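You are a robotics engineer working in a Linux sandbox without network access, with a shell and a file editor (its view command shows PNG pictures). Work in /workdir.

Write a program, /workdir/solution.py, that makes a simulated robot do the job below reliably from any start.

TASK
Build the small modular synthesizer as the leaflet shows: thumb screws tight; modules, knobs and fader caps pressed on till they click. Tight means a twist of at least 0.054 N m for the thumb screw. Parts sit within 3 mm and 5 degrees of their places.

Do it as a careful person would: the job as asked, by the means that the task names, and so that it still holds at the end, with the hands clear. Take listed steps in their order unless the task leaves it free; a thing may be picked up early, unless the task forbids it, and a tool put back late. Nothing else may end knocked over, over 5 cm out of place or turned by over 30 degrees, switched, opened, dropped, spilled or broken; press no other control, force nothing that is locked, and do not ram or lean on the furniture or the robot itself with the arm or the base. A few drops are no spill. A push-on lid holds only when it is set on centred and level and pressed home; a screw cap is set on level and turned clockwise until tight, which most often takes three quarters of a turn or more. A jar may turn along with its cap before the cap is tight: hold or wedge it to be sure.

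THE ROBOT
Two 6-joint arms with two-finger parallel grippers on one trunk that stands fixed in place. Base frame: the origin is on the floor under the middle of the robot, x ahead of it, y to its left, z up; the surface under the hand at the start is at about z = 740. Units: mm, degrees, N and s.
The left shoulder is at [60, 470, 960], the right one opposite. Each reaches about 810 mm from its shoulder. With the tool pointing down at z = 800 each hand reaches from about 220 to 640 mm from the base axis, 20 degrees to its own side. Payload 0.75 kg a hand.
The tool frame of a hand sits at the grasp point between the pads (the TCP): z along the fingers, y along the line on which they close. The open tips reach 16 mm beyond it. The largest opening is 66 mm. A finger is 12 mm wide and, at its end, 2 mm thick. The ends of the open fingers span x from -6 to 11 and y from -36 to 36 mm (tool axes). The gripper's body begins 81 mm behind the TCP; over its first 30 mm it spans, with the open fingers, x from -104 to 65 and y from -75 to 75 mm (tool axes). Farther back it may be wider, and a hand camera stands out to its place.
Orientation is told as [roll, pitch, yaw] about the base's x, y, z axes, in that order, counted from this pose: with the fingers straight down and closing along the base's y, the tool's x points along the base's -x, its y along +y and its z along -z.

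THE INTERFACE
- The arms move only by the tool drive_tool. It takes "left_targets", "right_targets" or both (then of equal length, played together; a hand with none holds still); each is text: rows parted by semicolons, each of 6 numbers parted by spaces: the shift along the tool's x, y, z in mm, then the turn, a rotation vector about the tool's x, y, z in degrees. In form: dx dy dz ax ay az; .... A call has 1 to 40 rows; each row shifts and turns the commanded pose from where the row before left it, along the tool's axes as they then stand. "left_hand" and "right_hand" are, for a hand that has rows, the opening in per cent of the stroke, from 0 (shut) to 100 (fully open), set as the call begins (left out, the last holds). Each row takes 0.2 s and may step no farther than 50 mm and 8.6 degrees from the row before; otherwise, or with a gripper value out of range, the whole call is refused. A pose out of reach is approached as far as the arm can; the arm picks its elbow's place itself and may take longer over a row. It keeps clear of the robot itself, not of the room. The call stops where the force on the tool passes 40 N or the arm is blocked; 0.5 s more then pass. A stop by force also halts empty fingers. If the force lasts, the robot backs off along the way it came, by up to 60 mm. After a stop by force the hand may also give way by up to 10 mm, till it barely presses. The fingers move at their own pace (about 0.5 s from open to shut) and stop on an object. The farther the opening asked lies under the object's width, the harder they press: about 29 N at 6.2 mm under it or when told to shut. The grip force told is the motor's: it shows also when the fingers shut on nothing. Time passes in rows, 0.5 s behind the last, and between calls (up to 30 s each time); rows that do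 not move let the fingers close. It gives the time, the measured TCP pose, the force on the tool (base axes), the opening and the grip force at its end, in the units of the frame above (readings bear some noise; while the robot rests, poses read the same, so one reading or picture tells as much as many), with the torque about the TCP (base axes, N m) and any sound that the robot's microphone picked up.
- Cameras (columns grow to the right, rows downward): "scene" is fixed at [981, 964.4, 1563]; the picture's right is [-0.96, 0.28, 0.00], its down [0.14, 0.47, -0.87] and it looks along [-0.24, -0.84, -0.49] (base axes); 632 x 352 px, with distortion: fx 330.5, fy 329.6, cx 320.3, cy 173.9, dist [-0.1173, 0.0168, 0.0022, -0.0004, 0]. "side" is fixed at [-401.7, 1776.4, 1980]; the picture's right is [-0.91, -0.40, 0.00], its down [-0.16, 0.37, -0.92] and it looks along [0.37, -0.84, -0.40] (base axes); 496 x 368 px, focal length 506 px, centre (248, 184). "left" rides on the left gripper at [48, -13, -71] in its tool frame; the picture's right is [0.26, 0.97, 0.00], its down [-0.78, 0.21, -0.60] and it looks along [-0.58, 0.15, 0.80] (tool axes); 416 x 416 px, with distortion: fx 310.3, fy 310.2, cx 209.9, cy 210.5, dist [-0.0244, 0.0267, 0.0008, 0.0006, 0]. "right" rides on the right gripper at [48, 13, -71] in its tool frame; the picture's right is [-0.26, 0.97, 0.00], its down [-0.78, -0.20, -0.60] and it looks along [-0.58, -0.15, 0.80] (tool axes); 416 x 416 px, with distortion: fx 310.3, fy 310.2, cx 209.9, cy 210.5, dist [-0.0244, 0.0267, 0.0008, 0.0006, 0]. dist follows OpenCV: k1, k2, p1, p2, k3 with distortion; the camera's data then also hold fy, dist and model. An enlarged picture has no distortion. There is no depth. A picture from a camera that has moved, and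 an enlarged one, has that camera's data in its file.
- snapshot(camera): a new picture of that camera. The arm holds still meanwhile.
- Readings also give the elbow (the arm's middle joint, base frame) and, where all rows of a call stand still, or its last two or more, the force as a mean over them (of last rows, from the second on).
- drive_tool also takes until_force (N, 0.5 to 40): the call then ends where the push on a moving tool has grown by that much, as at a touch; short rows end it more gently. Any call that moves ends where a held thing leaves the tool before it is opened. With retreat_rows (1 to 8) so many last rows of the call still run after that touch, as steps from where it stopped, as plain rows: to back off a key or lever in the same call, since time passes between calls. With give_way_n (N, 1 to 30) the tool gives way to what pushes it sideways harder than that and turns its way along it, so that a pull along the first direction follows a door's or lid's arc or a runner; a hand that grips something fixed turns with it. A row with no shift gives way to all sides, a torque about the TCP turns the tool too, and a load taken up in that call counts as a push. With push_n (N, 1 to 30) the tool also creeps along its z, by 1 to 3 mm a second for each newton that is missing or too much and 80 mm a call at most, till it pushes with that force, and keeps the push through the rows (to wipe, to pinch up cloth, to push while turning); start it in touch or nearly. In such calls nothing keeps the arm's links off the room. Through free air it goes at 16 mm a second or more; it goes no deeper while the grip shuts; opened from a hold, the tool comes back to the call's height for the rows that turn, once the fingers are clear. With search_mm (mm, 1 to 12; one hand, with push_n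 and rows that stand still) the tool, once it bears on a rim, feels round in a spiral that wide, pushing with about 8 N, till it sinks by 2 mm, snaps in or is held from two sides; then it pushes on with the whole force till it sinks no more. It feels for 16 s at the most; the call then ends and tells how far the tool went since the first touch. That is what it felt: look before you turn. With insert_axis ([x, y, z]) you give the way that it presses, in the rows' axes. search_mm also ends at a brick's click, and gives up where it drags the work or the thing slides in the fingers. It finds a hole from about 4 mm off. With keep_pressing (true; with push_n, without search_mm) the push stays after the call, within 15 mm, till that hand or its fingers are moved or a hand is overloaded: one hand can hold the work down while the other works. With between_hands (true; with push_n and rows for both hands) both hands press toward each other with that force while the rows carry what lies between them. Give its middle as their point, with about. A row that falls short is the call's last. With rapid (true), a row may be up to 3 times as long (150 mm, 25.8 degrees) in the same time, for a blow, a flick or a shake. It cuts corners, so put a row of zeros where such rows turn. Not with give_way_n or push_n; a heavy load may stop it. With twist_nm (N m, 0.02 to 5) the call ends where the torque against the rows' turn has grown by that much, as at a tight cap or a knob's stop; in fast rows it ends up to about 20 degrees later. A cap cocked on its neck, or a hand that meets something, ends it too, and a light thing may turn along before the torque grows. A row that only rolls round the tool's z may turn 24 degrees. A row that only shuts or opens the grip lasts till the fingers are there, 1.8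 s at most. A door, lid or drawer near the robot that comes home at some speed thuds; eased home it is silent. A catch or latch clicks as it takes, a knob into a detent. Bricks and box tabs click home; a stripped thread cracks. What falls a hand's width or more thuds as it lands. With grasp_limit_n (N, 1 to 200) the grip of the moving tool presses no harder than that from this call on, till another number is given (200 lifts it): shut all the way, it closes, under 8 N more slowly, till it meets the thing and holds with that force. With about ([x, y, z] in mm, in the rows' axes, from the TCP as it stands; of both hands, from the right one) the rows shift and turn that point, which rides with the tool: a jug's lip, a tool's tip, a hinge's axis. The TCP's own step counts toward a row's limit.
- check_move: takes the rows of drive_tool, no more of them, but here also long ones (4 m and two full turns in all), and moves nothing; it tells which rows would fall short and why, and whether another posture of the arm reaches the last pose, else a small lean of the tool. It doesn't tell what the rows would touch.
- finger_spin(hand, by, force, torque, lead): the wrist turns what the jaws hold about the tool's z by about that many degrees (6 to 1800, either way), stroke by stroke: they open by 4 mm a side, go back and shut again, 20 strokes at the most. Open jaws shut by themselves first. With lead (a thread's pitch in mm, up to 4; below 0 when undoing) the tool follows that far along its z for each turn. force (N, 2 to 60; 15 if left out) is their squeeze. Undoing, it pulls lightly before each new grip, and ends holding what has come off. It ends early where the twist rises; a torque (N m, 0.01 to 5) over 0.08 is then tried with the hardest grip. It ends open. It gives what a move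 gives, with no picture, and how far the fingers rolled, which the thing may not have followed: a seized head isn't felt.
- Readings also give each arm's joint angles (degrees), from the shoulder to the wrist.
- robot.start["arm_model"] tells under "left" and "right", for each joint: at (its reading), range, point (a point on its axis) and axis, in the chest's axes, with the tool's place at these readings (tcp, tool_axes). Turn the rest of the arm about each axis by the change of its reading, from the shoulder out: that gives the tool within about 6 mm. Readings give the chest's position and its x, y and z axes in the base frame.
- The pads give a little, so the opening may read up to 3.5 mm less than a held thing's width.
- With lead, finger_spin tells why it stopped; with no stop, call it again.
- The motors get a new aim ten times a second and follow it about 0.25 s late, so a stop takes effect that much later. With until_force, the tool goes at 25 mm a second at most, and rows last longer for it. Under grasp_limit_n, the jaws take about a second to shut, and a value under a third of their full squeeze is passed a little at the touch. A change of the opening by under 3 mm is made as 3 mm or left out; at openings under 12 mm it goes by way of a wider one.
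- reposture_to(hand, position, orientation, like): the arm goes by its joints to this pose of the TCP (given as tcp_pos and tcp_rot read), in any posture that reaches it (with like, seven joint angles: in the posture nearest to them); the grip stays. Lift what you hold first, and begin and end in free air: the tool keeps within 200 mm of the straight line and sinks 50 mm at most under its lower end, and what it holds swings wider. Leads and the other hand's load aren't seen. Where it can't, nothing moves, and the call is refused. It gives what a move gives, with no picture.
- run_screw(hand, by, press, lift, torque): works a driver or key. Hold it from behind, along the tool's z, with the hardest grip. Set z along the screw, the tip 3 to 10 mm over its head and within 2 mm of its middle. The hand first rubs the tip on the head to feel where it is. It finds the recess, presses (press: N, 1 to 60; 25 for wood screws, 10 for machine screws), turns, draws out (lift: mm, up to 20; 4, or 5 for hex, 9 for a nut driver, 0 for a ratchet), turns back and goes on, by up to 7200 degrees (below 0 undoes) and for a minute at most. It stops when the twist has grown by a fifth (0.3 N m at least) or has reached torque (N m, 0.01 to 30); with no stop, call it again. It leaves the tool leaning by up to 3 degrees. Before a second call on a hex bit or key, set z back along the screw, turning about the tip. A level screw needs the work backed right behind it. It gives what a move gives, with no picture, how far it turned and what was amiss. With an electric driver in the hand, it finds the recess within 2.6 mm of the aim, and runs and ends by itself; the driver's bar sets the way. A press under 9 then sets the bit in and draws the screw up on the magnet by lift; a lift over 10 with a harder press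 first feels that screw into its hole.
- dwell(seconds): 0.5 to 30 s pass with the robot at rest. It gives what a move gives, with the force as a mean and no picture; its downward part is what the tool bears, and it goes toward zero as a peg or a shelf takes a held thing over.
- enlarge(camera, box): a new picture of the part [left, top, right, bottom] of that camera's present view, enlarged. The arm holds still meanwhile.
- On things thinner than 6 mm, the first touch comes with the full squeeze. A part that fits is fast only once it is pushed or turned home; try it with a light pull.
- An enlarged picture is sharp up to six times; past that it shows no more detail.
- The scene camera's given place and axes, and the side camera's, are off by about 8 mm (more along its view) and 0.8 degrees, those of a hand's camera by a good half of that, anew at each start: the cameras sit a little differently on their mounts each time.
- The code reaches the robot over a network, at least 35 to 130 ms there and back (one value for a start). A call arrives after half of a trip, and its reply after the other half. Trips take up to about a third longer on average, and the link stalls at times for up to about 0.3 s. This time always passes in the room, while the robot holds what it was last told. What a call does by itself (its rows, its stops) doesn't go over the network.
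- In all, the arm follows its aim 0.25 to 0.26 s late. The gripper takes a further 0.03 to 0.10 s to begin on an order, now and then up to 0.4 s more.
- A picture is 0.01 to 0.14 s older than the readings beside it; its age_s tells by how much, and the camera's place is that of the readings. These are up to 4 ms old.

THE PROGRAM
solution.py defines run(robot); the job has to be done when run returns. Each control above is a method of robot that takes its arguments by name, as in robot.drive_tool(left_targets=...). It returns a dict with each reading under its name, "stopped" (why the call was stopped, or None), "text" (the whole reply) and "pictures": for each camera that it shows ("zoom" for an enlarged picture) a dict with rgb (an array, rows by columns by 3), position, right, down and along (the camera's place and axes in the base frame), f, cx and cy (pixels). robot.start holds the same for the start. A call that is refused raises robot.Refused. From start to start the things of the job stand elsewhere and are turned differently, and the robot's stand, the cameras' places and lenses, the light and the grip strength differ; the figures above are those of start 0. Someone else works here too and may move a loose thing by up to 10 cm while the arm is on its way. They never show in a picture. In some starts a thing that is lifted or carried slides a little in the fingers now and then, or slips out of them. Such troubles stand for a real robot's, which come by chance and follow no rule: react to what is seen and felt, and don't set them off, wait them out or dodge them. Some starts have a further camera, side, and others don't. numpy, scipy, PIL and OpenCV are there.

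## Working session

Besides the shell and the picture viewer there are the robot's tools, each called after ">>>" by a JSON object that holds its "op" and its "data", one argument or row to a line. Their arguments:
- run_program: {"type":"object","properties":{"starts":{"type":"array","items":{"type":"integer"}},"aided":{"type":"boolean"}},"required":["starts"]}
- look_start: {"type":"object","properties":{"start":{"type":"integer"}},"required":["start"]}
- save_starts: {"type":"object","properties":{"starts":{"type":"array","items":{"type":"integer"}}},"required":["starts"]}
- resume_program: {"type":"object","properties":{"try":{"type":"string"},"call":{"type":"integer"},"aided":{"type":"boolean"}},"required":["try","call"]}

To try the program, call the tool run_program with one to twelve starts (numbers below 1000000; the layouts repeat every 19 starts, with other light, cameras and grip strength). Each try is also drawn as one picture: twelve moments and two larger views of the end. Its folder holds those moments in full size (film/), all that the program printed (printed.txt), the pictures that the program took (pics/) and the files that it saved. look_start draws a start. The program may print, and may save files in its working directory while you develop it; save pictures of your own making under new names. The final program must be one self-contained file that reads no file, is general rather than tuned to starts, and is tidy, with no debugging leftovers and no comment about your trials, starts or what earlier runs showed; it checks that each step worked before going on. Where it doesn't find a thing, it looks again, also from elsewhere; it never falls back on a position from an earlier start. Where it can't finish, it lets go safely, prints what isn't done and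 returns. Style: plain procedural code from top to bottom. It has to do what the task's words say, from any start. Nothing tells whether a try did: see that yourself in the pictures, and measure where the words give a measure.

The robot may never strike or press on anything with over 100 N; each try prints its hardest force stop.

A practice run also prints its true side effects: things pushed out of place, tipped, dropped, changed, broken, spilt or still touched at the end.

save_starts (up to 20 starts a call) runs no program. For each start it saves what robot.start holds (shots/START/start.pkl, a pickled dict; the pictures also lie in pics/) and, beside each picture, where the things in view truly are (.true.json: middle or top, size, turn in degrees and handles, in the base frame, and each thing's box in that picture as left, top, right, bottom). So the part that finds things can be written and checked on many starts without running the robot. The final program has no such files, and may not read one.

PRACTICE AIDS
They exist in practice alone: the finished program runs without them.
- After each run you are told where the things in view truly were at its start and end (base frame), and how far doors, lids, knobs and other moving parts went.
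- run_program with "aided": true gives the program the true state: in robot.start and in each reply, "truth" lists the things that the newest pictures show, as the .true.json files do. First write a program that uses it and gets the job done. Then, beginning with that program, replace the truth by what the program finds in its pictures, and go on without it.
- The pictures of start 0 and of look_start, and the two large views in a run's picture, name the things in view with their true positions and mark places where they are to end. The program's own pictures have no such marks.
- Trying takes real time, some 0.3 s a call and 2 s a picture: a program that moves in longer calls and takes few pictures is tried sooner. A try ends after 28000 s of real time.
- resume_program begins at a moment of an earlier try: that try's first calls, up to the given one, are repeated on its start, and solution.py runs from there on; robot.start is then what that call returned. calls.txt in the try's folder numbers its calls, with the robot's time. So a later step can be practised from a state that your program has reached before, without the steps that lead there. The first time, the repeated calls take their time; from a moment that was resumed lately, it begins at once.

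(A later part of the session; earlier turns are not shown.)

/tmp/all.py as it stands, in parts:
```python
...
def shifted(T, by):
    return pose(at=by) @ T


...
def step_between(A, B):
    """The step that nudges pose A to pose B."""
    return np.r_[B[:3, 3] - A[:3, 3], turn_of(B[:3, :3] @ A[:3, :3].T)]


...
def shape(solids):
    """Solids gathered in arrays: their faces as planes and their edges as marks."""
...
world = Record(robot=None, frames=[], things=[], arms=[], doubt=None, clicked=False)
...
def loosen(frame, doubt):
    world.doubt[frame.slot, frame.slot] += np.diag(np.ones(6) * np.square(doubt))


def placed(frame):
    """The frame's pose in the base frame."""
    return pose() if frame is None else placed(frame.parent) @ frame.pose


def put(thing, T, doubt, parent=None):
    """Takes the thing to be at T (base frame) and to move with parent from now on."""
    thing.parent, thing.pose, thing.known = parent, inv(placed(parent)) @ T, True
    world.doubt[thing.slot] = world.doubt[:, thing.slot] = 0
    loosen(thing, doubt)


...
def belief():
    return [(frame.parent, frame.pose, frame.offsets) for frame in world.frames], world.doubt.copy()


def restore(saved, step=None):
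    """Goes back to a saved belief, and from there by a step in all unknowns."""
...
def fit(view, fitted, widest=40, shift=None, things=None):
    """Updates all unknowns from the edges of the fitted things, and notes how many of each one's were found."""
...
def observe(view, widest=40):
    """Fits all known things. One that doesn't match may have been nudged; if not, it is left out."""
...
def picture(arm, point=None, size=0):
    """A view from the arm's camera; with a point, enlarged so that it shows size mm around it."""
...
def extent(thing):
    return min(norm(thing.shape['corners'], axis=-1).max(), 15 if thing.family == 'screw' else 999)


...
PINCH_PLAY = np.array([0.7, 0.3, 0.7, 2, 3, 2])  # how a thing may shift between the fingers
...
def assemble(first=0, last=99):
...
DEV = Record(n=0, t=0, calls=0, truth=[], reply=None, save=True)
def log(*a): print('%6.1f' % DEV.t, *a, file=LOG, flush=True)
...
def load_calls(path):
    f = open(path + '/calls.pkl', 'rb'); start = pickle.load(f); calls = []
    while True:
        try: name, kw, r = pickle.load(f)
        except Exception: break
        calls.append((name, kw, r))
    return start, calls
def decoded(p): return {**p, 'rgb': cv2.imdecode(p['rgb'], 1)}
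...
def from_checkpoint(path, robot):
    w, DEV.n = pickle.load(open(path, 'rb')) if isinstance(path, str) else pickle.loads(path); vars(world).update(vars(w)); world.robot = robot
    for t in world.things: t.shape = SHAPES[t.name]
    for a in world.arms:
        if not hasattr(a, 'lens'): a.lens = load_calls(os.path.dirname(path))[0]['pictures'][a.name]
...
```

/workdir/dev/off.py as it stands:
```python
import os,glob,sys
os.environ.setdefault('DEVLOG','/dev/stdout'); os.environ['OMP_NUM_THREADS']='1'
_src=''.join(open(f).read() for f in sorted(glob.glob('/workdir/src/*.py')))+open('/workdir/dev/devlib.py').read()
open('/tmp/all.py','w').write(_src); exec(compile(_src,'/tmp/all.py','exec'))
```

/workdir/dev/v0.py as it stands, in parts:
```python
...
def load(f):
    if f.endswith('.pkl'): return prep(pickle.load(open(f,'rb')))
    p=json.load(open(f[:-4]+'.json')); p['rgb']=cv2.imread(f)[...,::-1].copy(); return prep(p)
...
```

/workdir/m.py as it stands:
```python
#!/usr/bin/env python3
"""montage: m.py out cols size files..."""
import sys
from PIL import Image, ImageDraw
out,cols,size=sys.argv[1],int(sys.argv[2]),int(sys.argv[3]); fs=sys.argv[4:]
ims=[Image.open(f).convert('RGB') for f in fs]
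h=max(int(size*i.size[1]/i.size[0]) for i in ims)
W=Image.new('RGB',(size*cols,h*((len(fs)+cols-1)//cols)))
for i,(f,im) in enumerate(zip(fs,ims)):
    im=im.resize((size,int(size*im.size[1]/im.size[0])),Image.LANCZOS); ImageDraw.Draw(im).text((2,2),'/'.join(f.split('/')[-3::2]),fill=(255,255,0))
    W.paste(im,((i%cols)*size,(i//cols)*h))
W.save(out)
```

View /tmp/a.png

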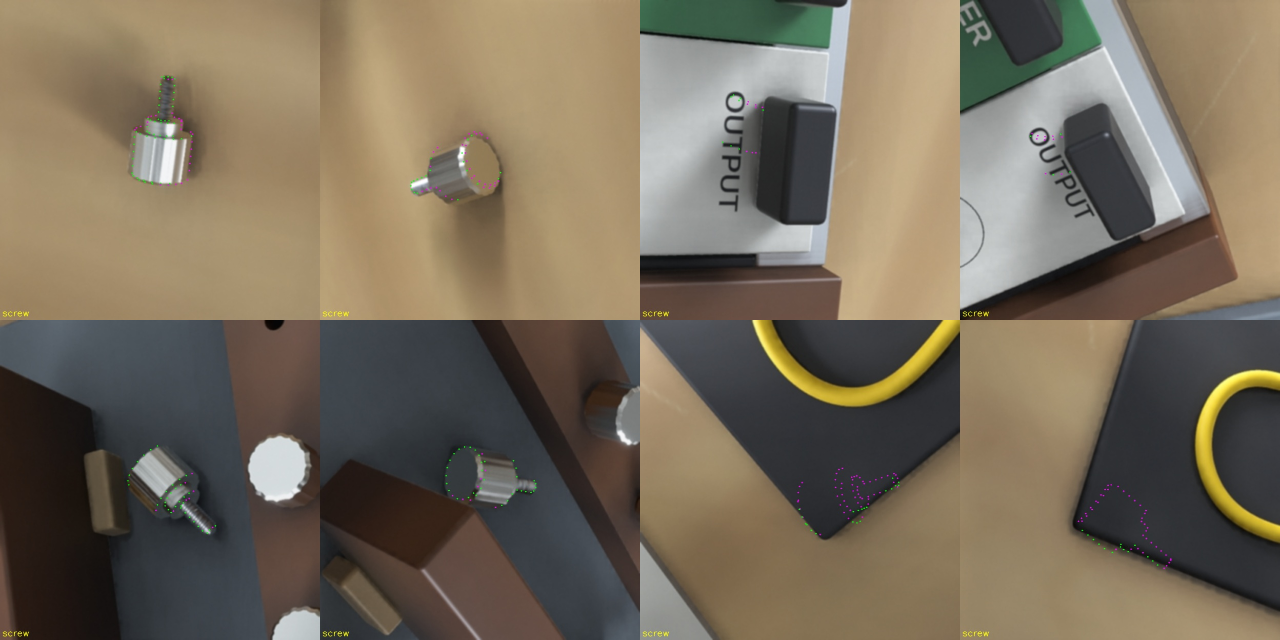

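```bash
cd /workdir; python3 - <<'E'
import json,glob,numpy as np,collections
D=collections.defaultdict(list)
for s in range(19):
    seen={}
    for f in glob.glob(f'shots/{s}/pics/*.true.json'):
        j=json.load(open(f)); j=j['things'] if isinstance(j,dict) else j
        for t in j: seen[(t['name'],tuple(t.get('centre') or t.get('top') or ()))]=t
    for (n,c),t in seen.items():
        if c: D[n].append([*c,*t.get('size',[0,0,0])])
for n,a in D.items():
    a=np.array(a,float); print('%-26s %3d x %4.0f..%4.0f y %5.0f..%4.0f z %.0f size %s'%(n,len(a),a[:,0].min(),a[:,0].max(),a[:,1].min(),a[:,1].max(),np.median(a[:,2]),np.median(a[:,3:],0)))
E
grep -E "in tool|MISHAP|STEP|DOUBT|GRIP" runs/025_start23/log.txt | awk '$1<935' | sed -E 's/\[[^]]*\] yaw.*in tool//' | cut -c1-100 | head -75
```

```text
small synthesizer case      19 x  399.. 542 y   -81.. 144 z 762 size [298. 140.  44.]
walnut cheek                38 x  438.. 694 y  -433.. -80 z 772 size [ 16. 140.  46.]
oscillator module           19 x  324.. 430 y   187.. 468 z 773 size [ 60. 128.  42.]
filter module               19 x  456.. 563 y   183.. 453 z 773 size [ 46. 128.  42.]
envelope module             19 x  519.. 649 y   181.. 512 z 764 size [ 50. 128.  42.]
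mixer module                19 x  255.. 361 y   189.. 475 z 773 size [ 46. 128.  42.]
output module               19 x  392.. 499 y   185.. 460 z 773 size [ 50. 128.  42.]
thumb screw                 90 x  344.. 511 y  -430.. -76 z 756 size [14. 14. 24.]
blue topped knob            21 x  244.. 589 y  -482.. -80 z 757 size [18. 18. 16.]
yellow topped knob           3 x  320.. 420 y  -430..-330 z 757 size [18. 18. 16.]
knob board                   3 x  380.. 430 y  -305..-255 z 750 size [200. 290.  21.]
red topped knob             26 x  253.. 565 y  -418..-154 z 757 size [18. 18. 16.]
green fader cap              2 x  370.. 475 y  -373..-280 z 753 size [12. 18. 16.]
yellow plug                  2 x  671.. 711 y  -416..-416 z 751 size [12. 12. 50.]
yellow patch lead            1 x  691.. 691 y  -310..-310 z 748 size [0. 0. 0.]
module holder                1 x  399.. 399 y   352.. 352 z 757 size [330. 140.  34.]
black cable mat              1 x  730.. 730 y  -335..-335 z 742 size [250. 160.   5.]
synthesizer leaflet          1 x  724.. 724 y    28..  28 z 873 size [420. 193. 265.]
white topped knob            1 x  384.. 384 y  -195..-195 z 748 size [18. 18. 16.]
 376.4 STEP 0 cheek case
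 381.4        cheek  [ 1.15 -0.83 60.76] [ 0.  0. -1.]
 389.3 GRIP cheek 15.1 16 [-1.1   0.08 -1.59]
 389.3        cheek  [-0.06  0.03 16.48] [ 0.02  0.   -1.  ]
 394.1        cheek  [-0.5   0.07 16.1 ] [-0.    0.01 -1.  ]
 397.3        cheek  [-1.05  0.12 15.76] [-0.01  0.01 -1.  ]
 406.7        cheek  [-1.55  0.13 15.84] [ 0.  0. -1.]
 423.9        cheek  [-0.6  -1.72 63.53] [ 0.    0.01 -1.  ]
 434.6 STEP 1 cheek case
 439.1        cheek  [ 3.53  1.75 57.3 ] [-0.01  0.   -1.  ]
 444.9 GRIP cheek 15.1 16 [ 0.4  -0.11 -0.49]
 444.9        cheek  [ 0.14  0.04 15.59] [-0.    0.01 -1.  ]
 450.8        cheek  [ 0.18  0.01 15.4 ] [ 0.01  0.01 -1.  ]
 460.6        cheek  [-5.86 -2.72 58.43] [ 0.02 -0.   -1.  ]
 469.3        cheek  [-7.62  1.95 48.38] [ 0.03  0.   -1.  ]
 476.0 GRIP cheek 15.1 16 [ 0.23  0.11 -1.65]
 476.0        cheek  [ 0.   -0.01 16.95] [ 0.01  0.03 -1.  ]
 481.6        cheek  [ 0.09  0.08 16.86] [ 0.01  0.01 -1.  ]
 485.0        cheek  [ 0.14 -0.05 16.8 ] [ 0.01  0.02 -1.  ]
 502.8        cheek  [-2.53 -3.28 60.47] [ 0.04  0.04 -1.  ]
 511.7 STEP 2 red module case
 529.6        cheek  [-1.71 -2.38 68.4 ] [ 0.01  0.01 -1.  ]
 539.0        cheek  [-4.88  5.42 59.44] [ 0.01 -0.01 -1.  ]
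 590.9        red module  [  5.53 -49.28  56.21] [-0.01 -0.01 -1.  ]
 596.6 GRIP red module 11.2 10.4 [-0.92  0.38  0.  ]
 596.6        red module  [  0.65 -52.9    6.01] [ 0.01  0.02 -1.  ]
 598.9 MISHAP the red module slipped out of the fingers
 612.9        red module  [ -3.92 -51.18  49.72] [ 0.01  0.01 -1.  ]
 618.5 GRIP red module 11.2 10.4 [-0.1   0.12 -0.34]
 618.5        red module  [ -0.05 -52.94   6.39] [ 0.02  0.01 -1.  ]
 623.9        red module  [  0.11 -52.92   6.84] [ 0.03  0.01 -1.  ]
 625.3        red module  [  0.12 -52.92   7.06] [ 0.03  0.   -1.  ]
 637.5        red module  [ -6.04 -50.45  50.09] [ 0.05 -0.   -1.  ]
 651.2 STEP 3 blue module case
 654.5        blue module  [  0.49 -50.06  54.64] [-0.   -0.02 -1.  ]
 660.3 GRIP blue module 11.2 10.4 [-0.82 -0.33 -0.18]
 660.3        blue module  [  0.65 -52.8    6.25] [-0.03  0.01 -1.  ]
 665.6        blue module  [  0.56 -52.81   6.87] [ 0.01  0.02 -1.  ]
 667.0        blue module  [  0.55 -52.7    7.41] [ 0.    0.02 -1.  ]
 682.0        blue module  [  0.34 -53.95  47.65] [-0.    0.04 -1.  ]
 692.9 STEP 4 yellow module case
 696.0        yellow module  [ -1.72 -50.13  51.91] [ 0.01 -0.01 -1.  ]
 702.0 GRIP yellow module 11.2 10.4 [0.85 0.51 1.46]
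 702.0        yellow module  [  0.18 -52.91   4.31] [-0.03  0.01 -1.  ]
 707.3        yellow module  [ -0.09 -52.9    4.23] [ 0.01  0.01 -1.  ]
 708.7        yellow module  [ -0.12 -52.88   4.01] [ 0.02  0.01 -1.  ]
 721.7        yellow module  [ -2.28 -51.15  43.33] [ 0.02  0.01 -1.  ]
 733.7 STEP 5 green module case
 737.0        green module  [ 14.31 -44.91  56.62] [-0.18 -0.03 -0.98]
 742.9 GRIP green module 11.2 10.4 [0.49 0.54 0.6 ]
 742.9        green module  [  0.4  -52.66   6.13] [-0.18  0.01 -0.98]
 748.4        green module  [ -0.08 -52.6    7.26] [-0.16  0.02 -0.99]
 749.9        green module  [ -0.26 -52.55   7.81] [-0.15  0.02 -0.99]
 761.0        green module  [  1.8  -51.04  38.48] [-0.15  0.03 -0.99]
 780.1 STEP 6 white module case
 785.4        white module  [ 16.5  -55.67  46.85] [-0.34  0.01 -0.94]
 791.9 GRIP white module 11.2 10.4 [-0.55 -0.55  0.4 ]
 791.9        white module  [  3.23 -52.97   4.18] [-0.31  0.02 -0.95]
 794.0 MISHAP the white module slipped out of the fingers
 810.4        white module  [ 15.43 -52.61  44.53] [-0.33  0.01 -0.94]
 816.0 GRIP white module 11.2 10.4 [ 0.17  0.48 -0.01]
 816.0        white module  [  2.45 -52.81   5.23] [-0.33  0.01 -0.94]
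 821.6        white module  [  3.06 -52.72   5.11] [-0.3   0.01 -0.95]
 823.1        white module  [  3.17 -52.75   4.96] [-0.31  0.01 -0.95]
 839.3        white module  [  9.54 -51.98  34.61] [-0.29 -0.01 -0.96]
 858.6 STEP 7 screw red module
 861.5        cheek  [-0.2  -5.74 56.4 ] [ 0.    0.02 -1.  ]
 869.4        cheek  [ 3.75 -0.55 67.63] [-0.01  0.01 -1.  ]
 900.8        screw  [-9.52  1.31 37.61] [ 0.03 -0.01 -1.  ]
 906.3 GRIP screw 12.2 14 [0.32 0.64 1.32]
 906.3        screw  [-0.69 -0.01 -5.58] [ 0.08 -0.01 -1.  ]
 911.1        screw  [-1.04 -0.09 -5.23] [ 0.11 -0.01 -0.99]
 912.4        screw  [-1.29 -0.15 -4.84] [ 0.1  -0.01 -1.  ]
 925.8        screw  [-6.33  1.94 39.18] [ 0.08  0.02 -1.  ]
```

```bash
cd /workdir
grep -c DOUBT runs/025_start*/log.txt; for k in case board holder cheek screw cap knob; do echo -n "$k: "; cat runs/025_start{19,26}/log.txt | awk '$1>300' | grep -oE "$k:[0-9.]+" | cut -d: -f2 | python3 -c "
import sys,numpy as np; a=np.array([float(l) for l in sys.stdin]); print(len(a),np.percentile(a,[0,1,3,10,50]).round(2))"; done; grep -h "STROKE.* 3 \[" runs/025_start{19,26}/log.txt | cut -c1-70; dev/lg 025_start26 'STEP|plan|MISHAP|GRIP|LAID|fits|PECK|LEFT|PRESS|snap' 170 | awk '$1>2011'
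```

```text
runs/025_start19/log.txt:0
runs/025_start23/log.txt:0
runs/025_start26/log.txt:0
case: 126 [0.28 0.43 0.49 0.59 0.89]
board: 163 [0.43 0.52 0.68 0.76 0.93]
holder: 37 [0.68 0.69 0.72 0.77 0.97]
cheek: 176 [0.1  0.18 0.37 0.61 0.91]
screw: 435 [0.   0.27 0.44 0.52 0.69]
cap: 101 [0.03 0.09 0.14 0.44 0.77]
knob: 272 [0.   0.11 0.39 0.64 0.76]
 893.3 STROKE left -159.0 3 [  0.6    0.19   3.03   0.09   1.8  149.99
1038.5 STROKE right -160.0 3 [ 0.08  0.23  2.5  -2.17 -1.45 44.99]
1586.0 STROKE right -135.0 3 [-0.02  0.17  2.48 -2.   -0.29 89.99]
1913.3 STROKE right -158.0 3 [ 0.04  0.25  2.57 -1.89 -0.45 74.99]
2342.7 STROKE right -148.0 3 [ -0.26   0.34   2.8   -0.65   0.59 105.0
 958.2 STROKE right -156.0 3 [-0.16  0.18  2.18 -1.12  0.93 74.99]
1107.5 STROKE right -159.0 3 [-0.26  0.01  1.93 -1.67  0.41 59.99]
1261.9 STROKE right -159.0 3 [ -0.47   0.16   2.38   0.16   1.73 134.9
1547.8 STROKE right -154.0 3 [ 0.06 -0.01  2.53 -1.76  0.   60.  ]
1709.5 STROKE right -157.0 3 [ 0.22  0.24  2.75 -0.09 -0.67 89.98]
2011.2 STEP 18 cap green module
2011.2 plan cap [ 317.6 -233.1  757.5] yaw 90.0 tilt 1.2 cost 0.0 checks 2 r [ 318. -233.  757.] lean 1/0 op 13 > r [397. -21. 796.] lean 0/0 op 7
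2022.3 GRIP cap 16.8 18 [-0.94 -0.78 -1.67]
2041.3 PECK cap [0. 0. 0.] [ 0.79  1.23 -2.52  1.18  1.79  0.21] [ 8. 12.  9.]
2049.0 LEFT cap [-0. -0. -0. -0.  0. -0.] False
2054.9 fits cap s0.86 a0.14 [406. -30. 795.] tilt 0 hz 53 hx 128 | s0.50 a0.06 [404. -31. 798.] tilt 85 hz -142 hx -51
2054.9 MISHAP the cap isn't on its seat
2057.6 plan cap [405.7 -29.9 794.6] yaw 128.1 tilt 0.5 cost 0.1 checks 5 r [406. -30. 795.] lean 0/-0 op 7 > r [396. -22. 796.] lean 0/-0 op 7
2068.2 GRIP cap 17.5 18 [-0.27 -0.74 -0.62]
2081.4 PECK cap [0. 0. 0.] [ 0.36  0.37  0.76  0.53  1.18 -0.12] [ 7.  7. 11.]
2083.9    . r 3 [396.8 -20.9 794.6] lag [ 0.04  1.74 -0.33  0.03  0.6  -0.03] F [-1. -2. 13.] w 17.5 33.0 heard: snap
2087.9 LEFT cap [-0.14  0.61  0.14  0.44  2.38 -0.36] True
2087.9 STEP 19 cap green module
2087.9 plan cap [ 283.3 -250.8  754.7] yaw 123.1 tilt 87.8 cost 12.4 checks 767 r [ 283. -251.  755.] lean 3/-2 op 7 > r [250. -90. 746.] lean 0/0 op 13 > r [250. -90. 74
2108.0 fits cap s0.88 a1.41 [ 280. -261.  755.] tilt 89 hz 159 hx -136 | s0.60 a1.21 [ 280. -262.  756.] tilt 89 hz -111 hx -21
2108.0 plan cap [ 280.1 -261.2  754.7] yaw -136.3 tilt 89.2 cost 12.4 checks 727 r [ 280. -261.  755.] lean 2/2 op 7 > r [250. -90. 746.] lean 0/0 op 13 > r [250. -90. 74
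2126.9 GRIP cap 17.2 18 [ 0.35  0.53 -0.1 ]
2140.1 LAID [ 1.23  2.31  0.79  0.37 -0.25 -0.51]
2143.7 plan cap [252.3 -87.2 747.8] yaw -161.7 tilt 90.3 cost 10.4 checks 560 r [252. -87. 748.] lean 40/1 op 13 > r [369. -45. 796.] lean 50/0 op 13
2162.7 GRIP cap 17.2 18 [0.16 0.47 0.44]
2180.8 PECK cap [0. 0. 0.] [ 0.18  0.7   1.85  0.75  1.08 -0.45] [-1. -4. 12.]
2183.2    . r 3 [370.3 -45.2 798.3] lag [ 0.24  1.69 -0.26 -1.59 -0.86  0.72] F [-1. -6. 22.] w 17.2 33.7 heard: snap
2187.3 LEFT cap [ 0.05  0.47  0.05 -0.27 -2.64  0.41] True
```

```bash
cd /workdir && python3 -c "
import cv2; im=cv2.imread('runs/025_start23/film.png'); print(im.shape); h=im.shape[0]; cv2.imwrite('/tmp/a.png', im[int(h*0.55):])"
```

```text
(1000, 1280, 3)
```

View /tmp/a.png

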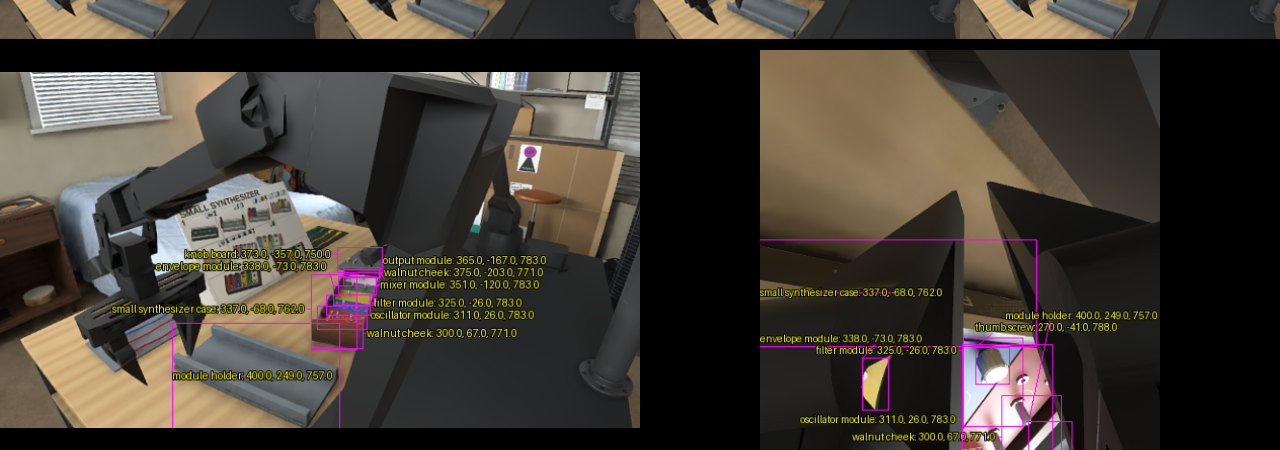

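```bash
cd /workdir && awk '$1>2026 && $1<2050' runs/025_start26/log.txt | sed -E 's/lag \[[^]]*\]//' | cut -c1-150 | tail -32; n=$(awk '$1>2026 && $1<2050 && $2=="view" {print $3}' runs/025_start26/log.txt | tail -2); python3 m.py /tmp/a.png 2 480 $(for k in $n; do echo runs/025_start26/v$k.jpg; done)
```

```text
2028.1    . r 3 [397.5 -19.6 821.2]  F [2. 3. 3.] w 16.8 33.0
2028.1 view 287 watch finger_-1:0.93 finger_1:0.87 yellow_module:0.88 green_module:0.92 white_module:1.00 cheek:0.94 white_knob:0.48 cap:0.52
2028.1        cap [398.4 -20.9 822.1] yaw -51.4 tilt 11.9 in tool [-1.5  -0.03 -0.94] [-0.21 -0.03 -0.98]
2030.1    . r 4 [396.3 -21.6 805.7]  F [-5. -8.  2.] w 16.8 32.9
2031.1    . r 2 [395.5 -21.7 805.8]  F [ -7. -12.  -1.] w 16.8 32.9
2032.1    . r 2 [396.5 -19.9 813. ]  F [ -8. -12.  -1.] w 16.8 32.6
2033.2    . r 2 [397.3 -19.8 810.2]  F [4. 7. 1.] w 16.8 32.9
2034.2    . r 2 [395.7 -22.3 810.3]  F [-6. -8.  0.] w 16.8 32.9
2035.2    . r 2 [397.4 -18.8 809.8]  F [-0.  1.  2.] w 16.8 33.3
2035.2       rel [-0.1   1.41 14.77  1.48  1.9   0.16]
2036.2    . r 2 [396.  -20.7 804.2]  F [6. 8. 2.] w 16.8 33.2
2036.2       rel [ 0.47 -0.8   9.11  1.2   1.82  0.23]
2037.2    . r 2 [395.9 -20.8 804.9]  F [-10. -14.   0.] w 16.8 33.0
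2037.2       rel [ 0.42 -1.    9.83  1.08  1.99  0.04]
2038.2    . r 2 [396.4 -20.  800.2]  F [-10. -15.   1.] w 16.8 33.1
2038.2       rel [ 0.21 -0.03  5.16  0.49  1.81 -0.11]
2039.2    . r 2 [396.9 -19.4 797.1]  F [-5. -5.  3.] w 16.8 33.0
2039.2       rel [ 0.04  0.76  2.05  0.59  1.84 -0.06]
2040.2    . r 2 [397.4 -19.9 792.5]  F [6. 8. 5.] w 16.8 33.4
2040.2       rel [ 0.73  0.8  -2.6   0.79  1.87  0.11]
2041.3    . r 2 [397.8 -19.6 792.6]  F [ 8. 12.  9.] w 16.8 33.2
2041.3       rel [ 0.79  1.23 -2.52  1.18  1.79  0.21]
2041.3 PECK cap [0. 0. 0.] [ 0.79  1.23 -2.52  1.18  1.79  0.21] [ 8. 12.  9.]
2042.5    . r 3 [398.1 -19.5 792.5]  F [ 8. 11. 11.] w 16.8 33.1
2043.7    . r 3 [397.9 -19.7 792.4]  F [ 1.  2. 13.] w 16.8 33.3
2044.9    . r 3 [397.9 -19.7 792.2]  F [ 1.  2. 17.] w 16.8 32.7
2045.9    . r 2 [398.1 -19.9 792.5]  F [ 8. 12.  8.] w 16.8 33.2
2047.1    . r 2 [397.6 -21.1 791.5]  F [-2. -2.  3.] w 24.8 0.1
2049.0    . r 6 [396.7 -23.2 834.2]  F [ 8. 11. -3.] w 24.8 0.0
2049.0 view 288 watch yellow_module:0.92 green_module:0.84 white_module:0.83 white_knob:0.73 cap:0.35
2049.0        cap [396.8 -21.  796.2] yaw -49.5 tilt 0.1 in tool [ 8.69  2.1  37.09] [-0.19 -0.01 -0.98]
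2049.0 LEFT cap [-0. -0. -0. -0.  0. -0.] False
```

View /tmp/a.png

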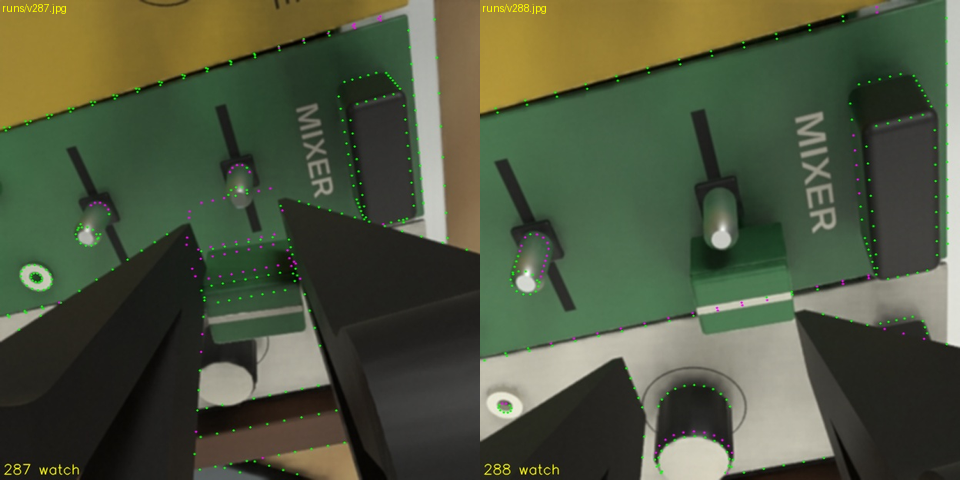

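```bash
cd /workdir; cat > /tmp/hold.py <<'E'
import os,sys; os.environ['DEVLOG']='/dev/null'
exec(open('/workdir/dev/off.py').read()); DEV.save=False
import re,copy
run=sys.argv[1]; start,calls=load_calls('/workdir/runs/'+run); text=open(f'/workdir/runs/{run}/log.txt').read()
class Done(Exception): pass
class Fake:
    Refused=KeyError
    def __init__(s,n): s.n=n
    def __getattr__(s,name):
        def call(**kw):
            nm,k,r=calls[s.n]; s.n+=1
            if nm!=name: raise Done('diverged')
            return {**r,'pictures':{k:decoded(p) for k,p in r['pictures'].items()}}
        return call
out=[]
def check_hold(arm,play=1):
    t=arm.holds; before=t.support; loosen(t,PINCH_PLAY)
    view=picture(arm,placed(t)[:3,3],90) if extent(t)<30 else picture(arm)
    r,world.robot=world.robot,None; out.append(pickle.dumps((world,view,arm.name,before))); world.robot=r
    raise Done('ok')
for k in range(20):
    tag='survey' if k==0 else 's%d'%k; m=re.search(r'CHECKPOINT %s call (\d+)'%tag,text)
    if not m: break
    from_checkpoint(f'/workdir/runs/{run}/cp_{tag}.pkl',Fake(int(m.group(1))))
    try: assemble(k,k+1)
    except Done as e: print(k,e,end='; ',flush=True)
pickle.dump(out,open(f'/tmp/holds_{run}.pkl','wb'))
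E
(python3 /tmp/hold.py 025_start26 & python3 /tmp/hold.py 025_start19; wait) 2>&1 | tail -5
```

```text
0 ok; 0 ok; 1 ok; 1 ok; 2 ok; 2 ok; 3 ok; 3 ok; 4 ok; 5 ok; 4 ok; 6 ok; 5 ok; 6 ok; 7 ok; 8 ok; 7 ok; 8 ok; 9 ok; 10 ok; 11 ok; 9 ok; 12 ok; 13 ok; 14 ok; 10 ok; 15 ok; 16 ok; 17 ok; 18 ok; 19 ok; Mishap: no screw can be found and grasped
Mishap: no screw can be found and grasped
11 ok; 12 ok; 13 ok; 14 ok; 15 ok; 16 ok; 17 ok; 18 ok; 19 ok; 
```

```bash
cd /workdir && cat > /tmp/h2.py <<'E'
import os,sys; os.environ['DEVLOG']='/dev/null'
exec(open('/workdir/dev/off.py').read()); DEV.save=False
for blob in pickle.load(open(f'/tmp/holds_{sys.argv[1]}.pkl','rb')):
    w,view,side,before=pickle.loads(blob); vars(world).update(vars(w)); arm=getattr(world,side); t=arm.holds; H=t.pose
    observe(view); s0=t.support; d0=step_between(H,t.pose); saved=belief(); res=[]; t0=time.time()
    for x in (-10,-5,0,5,10):
        for z in (-2,3,8):
            restore(saved); put(t,placed(arm.tool)@shifted(H,(x,0,z)),(1.5,.3,1.5,1,3,1),arm.tool); fit(view,[t]); res.append((t.support or 0,step_between(H,t.pose)))
    res.sort(key=lambda r:-r[0])
    print('%-13s'%t.name,'pick %.2f now %.2f'%(before or -1,s0 or -1),d0[[0,2,4]].round(1),' | '.join('%.2f %s'%(s,d[[0,2,4]].round(1)) for s,d in res[:3]),'%.1fs'%(time.time()-t0))
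E
(python3 /tmp/h2.py 025_start26 >/tmp/o1 & python3 /tmp/h2.py 025_start19 > /tmp/o2; wait); cat /tmp/o1 /tmp/o2
```

```text
cheek         pick 0.77 now 0.70 [ 0.2 -0.1  0.2] 0.85 [ 5.4 -1.6 -2.1] | 0.76 [ 4.3  0.7 -3.7] | 0.74 [10.  -1.8 -2.6] 0.4s
cheek         pick 0.61 now 0.87 [-0.2  0.1  0.6] 0.93 [-3.   2.3  1.1] | 0.92 [-3.9  4.4  0.5] | 0.91 [-3.4  3.2  0.9] 0.4s
red module    pick 0.89 now 0.92 [-0.1  0.2 -0.6] 0.91 [-0.4  1.9 -1.1] | 0.91 [-0.3  1.7 -1. ] | 0.90 [-0.5  2.9 -1.4] 0.4s
blue module   pick 0.78 now 0.84 [-0.1  0.2 -0.7] 0.85 [-0.7  2.3 -1.2] | 0.82 [ 0.1 -0.4 -0.7] | 0.76 [-0.7  0.1 -2.4] 0.5s
yellow module pick 0.92 now 0.79 [-0.7 -0.1  2.3] 0.80 [-0.7 -0.1  2.4] | 0.77 [-0.7  1.5 -3.2] | 0.72 [-2.1 -1.8 -3. ] 0.5s
green module  pick 0.83 now 0.88 [-0.1 -0.1 -2. ] 0.88 [-0.3  0.4 -2.6] | 0.86 [-0.  -0.6 -1.5] | 0.75 [-0.9  4.2 -0. ] 0.4s
white module  pick 0.95 now 0.88 [ 0.2  1.  -2.6] 0.91 [ 0.1  1.8 -2.6] | 0.90 [-0.5  4.6 -1.5] | 0.90 [ 0.2  2.6 -0. ] 0.4s
screw         pick 0.86 now 0.83 [-0.7  0.4 -0.8] 0.88 [-2.1  2.8  0.7] | 0.86 [-0.4 -0.3 -0.9] | 0.85 [-1.5  2.  -0. ] 0.4s
screw         pick 0.81 now 0.87 [-0.3  0.4  0.8] 0.99 [-1.4  2.4  1.2] | 0.99 [-1.8  3.4  1.3] | 0.89 [-2.9  5.4  1.6] 0.4s
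screw         pick 0.91 now 0.88 [-0.1 -0.2 -2.6] 0.90 [-0.6  1.  -2. ] | 0.89 [ 0.7 -1.9 -2.5] | 0.88 [ 0.2 -0.9 -2.4] 0.4s
screw         pick 0.80 now 0.79 [-0.2 -0.  -0.1] 0.78 [-0.8  1.6 -0.1] | 0.77 [-0.4  0.8 -0.1] | 0.76 [-1.1  2.5 -0. ] 0.3s
screw         pick 0.82 now 0.84 [-1.   1.1 -3.5] 0.96 [-3.5  6.1 -3.2] | 0.91 [-3.   5.2 -2.9] | 0.87 [-2.6  4.1 -3.5] 0.3s
red knob      pick 0.67 now 0.69 [-0.2  0.3 -0.2] 0.70 [-1.   1.7 -0.6] | 0.69 [-0.6  1.1 -0.2] | 0.69 [ 0.3 -0.6 -0. ] 0.3s
red knob      pick 0.84 now 0.64 [-0.   0.1 -0. ] 0.70 [-0.9  1.4 -1.1] | 0.66 [-0.4  0.8 -0.1] | 0.63 [ 0.2 -0.3  0.1] 0.3s
blue knob     pick 0.74 now 0.71 [0.  0.4 0.6] 0.74 [-0.7  1.7  0.1] | 0.73 [0.2 0.3 0.9] | 0.73 [-1.1  2.6  0.7] 0.3s
blue knob     pick 0.71 now 0.92 [0.2 0.1 0.1] 1.00 [-0.2  0.8  0.1] | 0.96 [0.  0.5 0.4] | 0.89 [-0.4  2.9  5. ] 0.3s
yellow knob   pick 0.76 now 0.80 [-0.   0.2  0. ] 0.86 [-0.6  1.2 -0.4] | 0.85 [-0.3  0.7 -0. ] | 0.82 [ 0.2 -0.2  0. ] 0.3s
white knob    pick 0.71 now 0.78 [-0.   0.1  0.1] 0.80 [-0.3  0.7  0.1] | 0.80 [-0.6  1.1 -0.3] | 0.74 [ 0.4 -0.6  0.5] 0.3s
cap           pick 0.58 now 0.44 [0. 0. 0.] 0.92 [-10.4  -1.2   0.8] | 0.84 [-11.9   1.3   2.3] | 0.46 [-6.3 -1.3 -2.3] 0.3s
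cap           pick 0.93 now 0.92 [ 0.1 -0.1  0.2] 0.93 [-0.2  0.6  0.2] | 0.93 [0.  0.  0.2] | 0.93 [ 0.3 -0.7 -0.1] 0.3s
cheek         pick 0.72 now 0.81 [ 0.1 -0.9  0.9] 0.89 [ 4.6 -3.4  0.5] | 0.82 [ 9.9 -3.4  0.9] | 0.81 [ 0.3 -2.8  2.7] 0.4s
cheek         pick 0.68 now 0.77 [ 0.3  0.5 -0.4] 1.00 [-9.7  5.   2.1] | 0.98 [-10.8   6.9   1.1] | 0.94 [ 3.6  1.7 -4.2] 0.4s
red module    pick 0.73 now 0.86 [ 0.   0.4 -0.4] 0.86 [-0.1  1.3 -0.7] | 0.86 [ 0.3 -0.7 -0.3] | 0.86 [-0.1  1.1 -0.6] 0.4s
blue module   pick 0.73 now 0.77 [-0.3  0.8 -1.7] 0.81 [-1.   3.1 -1.2] | 0.79 [-1.3  4.5 -0.7] | 0.78 [-0.4  1.1 -1.7] 0.4s
yellow module pick 0.83 now 0.92 [-0.4 -0.1 -3.3] 0.94 [-0.6  0.5 -3.3] | 0.93 [-0.8  0.8 -3.4] | 0.92 [-0.2 -1.2 -3.2] 0.4s
green module  pick 0.75 now 0.88 [ 0.1 -0.5 -1.9] 0.88 [ 0.3 -1.3 -1.8] | 0.88 [ 0.5 -1.7 -1.6] | 0.88 [ 0.1 -0.3 -1.9] 0.4s
white module  pick 0.81 now 0.90 [-0.2  0.7 -0.4] 0.95 [-0.6  1.6 -1.1] | 0.95 [-0.4  1.4 -1.2] | 0.93 [-0.7  2.1 -1.7] 0.4s
screw         pick 0.86 now 0.92 [ 0.  -0.  -0.2] 0.96 [-0.4  0.8  0.1] | 0.94 [-1.3  2.4  0.6] | 0.94 [-0.9  1.6  0.4] 0.4s
screw         pick 0.90 now 0.96 [ 0.3 -0.   2.2] 0.93 [-0.1  0.8  2.2] | 0.92 [ 1.3 -1.7  1.3] | 0.92 [ 0.6 -0.8  1.9] 0.4s
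screw         pick 0.73 now 0.69 [ 0.6 -0.   1.2] 0.73 [0.  1.3 1.3] | 0.68 [ 1.1 -1.4  0.8] | 0.48 [-5.2  8.8 -1.8] 0.4s
screw         pick 0.55 now 0.67 [ 0.1 -0.5 -5.9] 0.67 [-0.2  0.4 -4.4] | 0.62 [ 0.6 -1.6 -4.5] | 0.62 [-4.2  5.8  1.2] 0.3s
screw         pick 0.50 now 0.69 [ 0.  -0.3 -3.6] 0.67 [ 0.5 -1.2 -2.4] | 0.65 [-0.4  0.7 -2.6] | 0.59 [-4.5  2.8  2. ] 0.3s
red knob      pick 0.70 now 0.59 [0.  0.3 1.6] 0.68 [-1.2  2.7  3.3] | 0.60 [-1.6  4.4  3.8] | 0.57 [-0.4  1.3  2.1] 0.3s
red knob      pick 0.80 now 0.75 [-0.   0.1  0.1] 0.81 [-1.1  1.7  3.4] | 0.76 [-0.3  0.6 -0.2] | 0.75 [ 0.1 -0.2  0.3] 0.3s
blue knob     pick 0.66 now 0.79 [0. 0. 0.] 0.79 [ 0.2 -0.3  0.2] | 0.79 [-0.3  0.5 -0.1] | 0.78 [-1.9  3.1  1.8] 0.3s
blue knob     pick 0.76 now 0.80 [-0.1  0.9  1.4] 0.81 [-0.6  1.7  1.1] | 0.81 [0.3 0.3 1.9] | 0.80 [-0.1  0.9  1.4] 0.3s
yellow knob   pick 0.68 now 0.79 [-0.   0.1  0.1] 0.83 [-0.7  1.2 -0.6] | 0.81 [-0.3  0.6 -0.1] | 0.78 [ 0.1 -0.1  0.1] 0.3s
white knob    pick 0.75 now 0.83 [-0.1  0.  -0.2] 0.86 [-0.8  1.1 -0.9] | 0.85 [-0.4  0.6 -0.3] | 0.81 [ 0.1 -0.3 -0.2] 0.3s
cap           pick 1.00 now 0.83 [-0.3 -0.  -0.9] 0.85 [-1.1  1.3 -1. ] | 0.83 [ 0.  -0.6 -1.4] | 0.83 [ 1.6 -2.7  0.7] 0.3s
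cap           pick 1.00 now 0.97 [0.7 0.6 4.2] 0.97 [-0.9  3.4  2. ] | 0.97 [ 1.3 -0.4  4.8] | 0.97 [0.9 0.3 3.8] 0.3s
```

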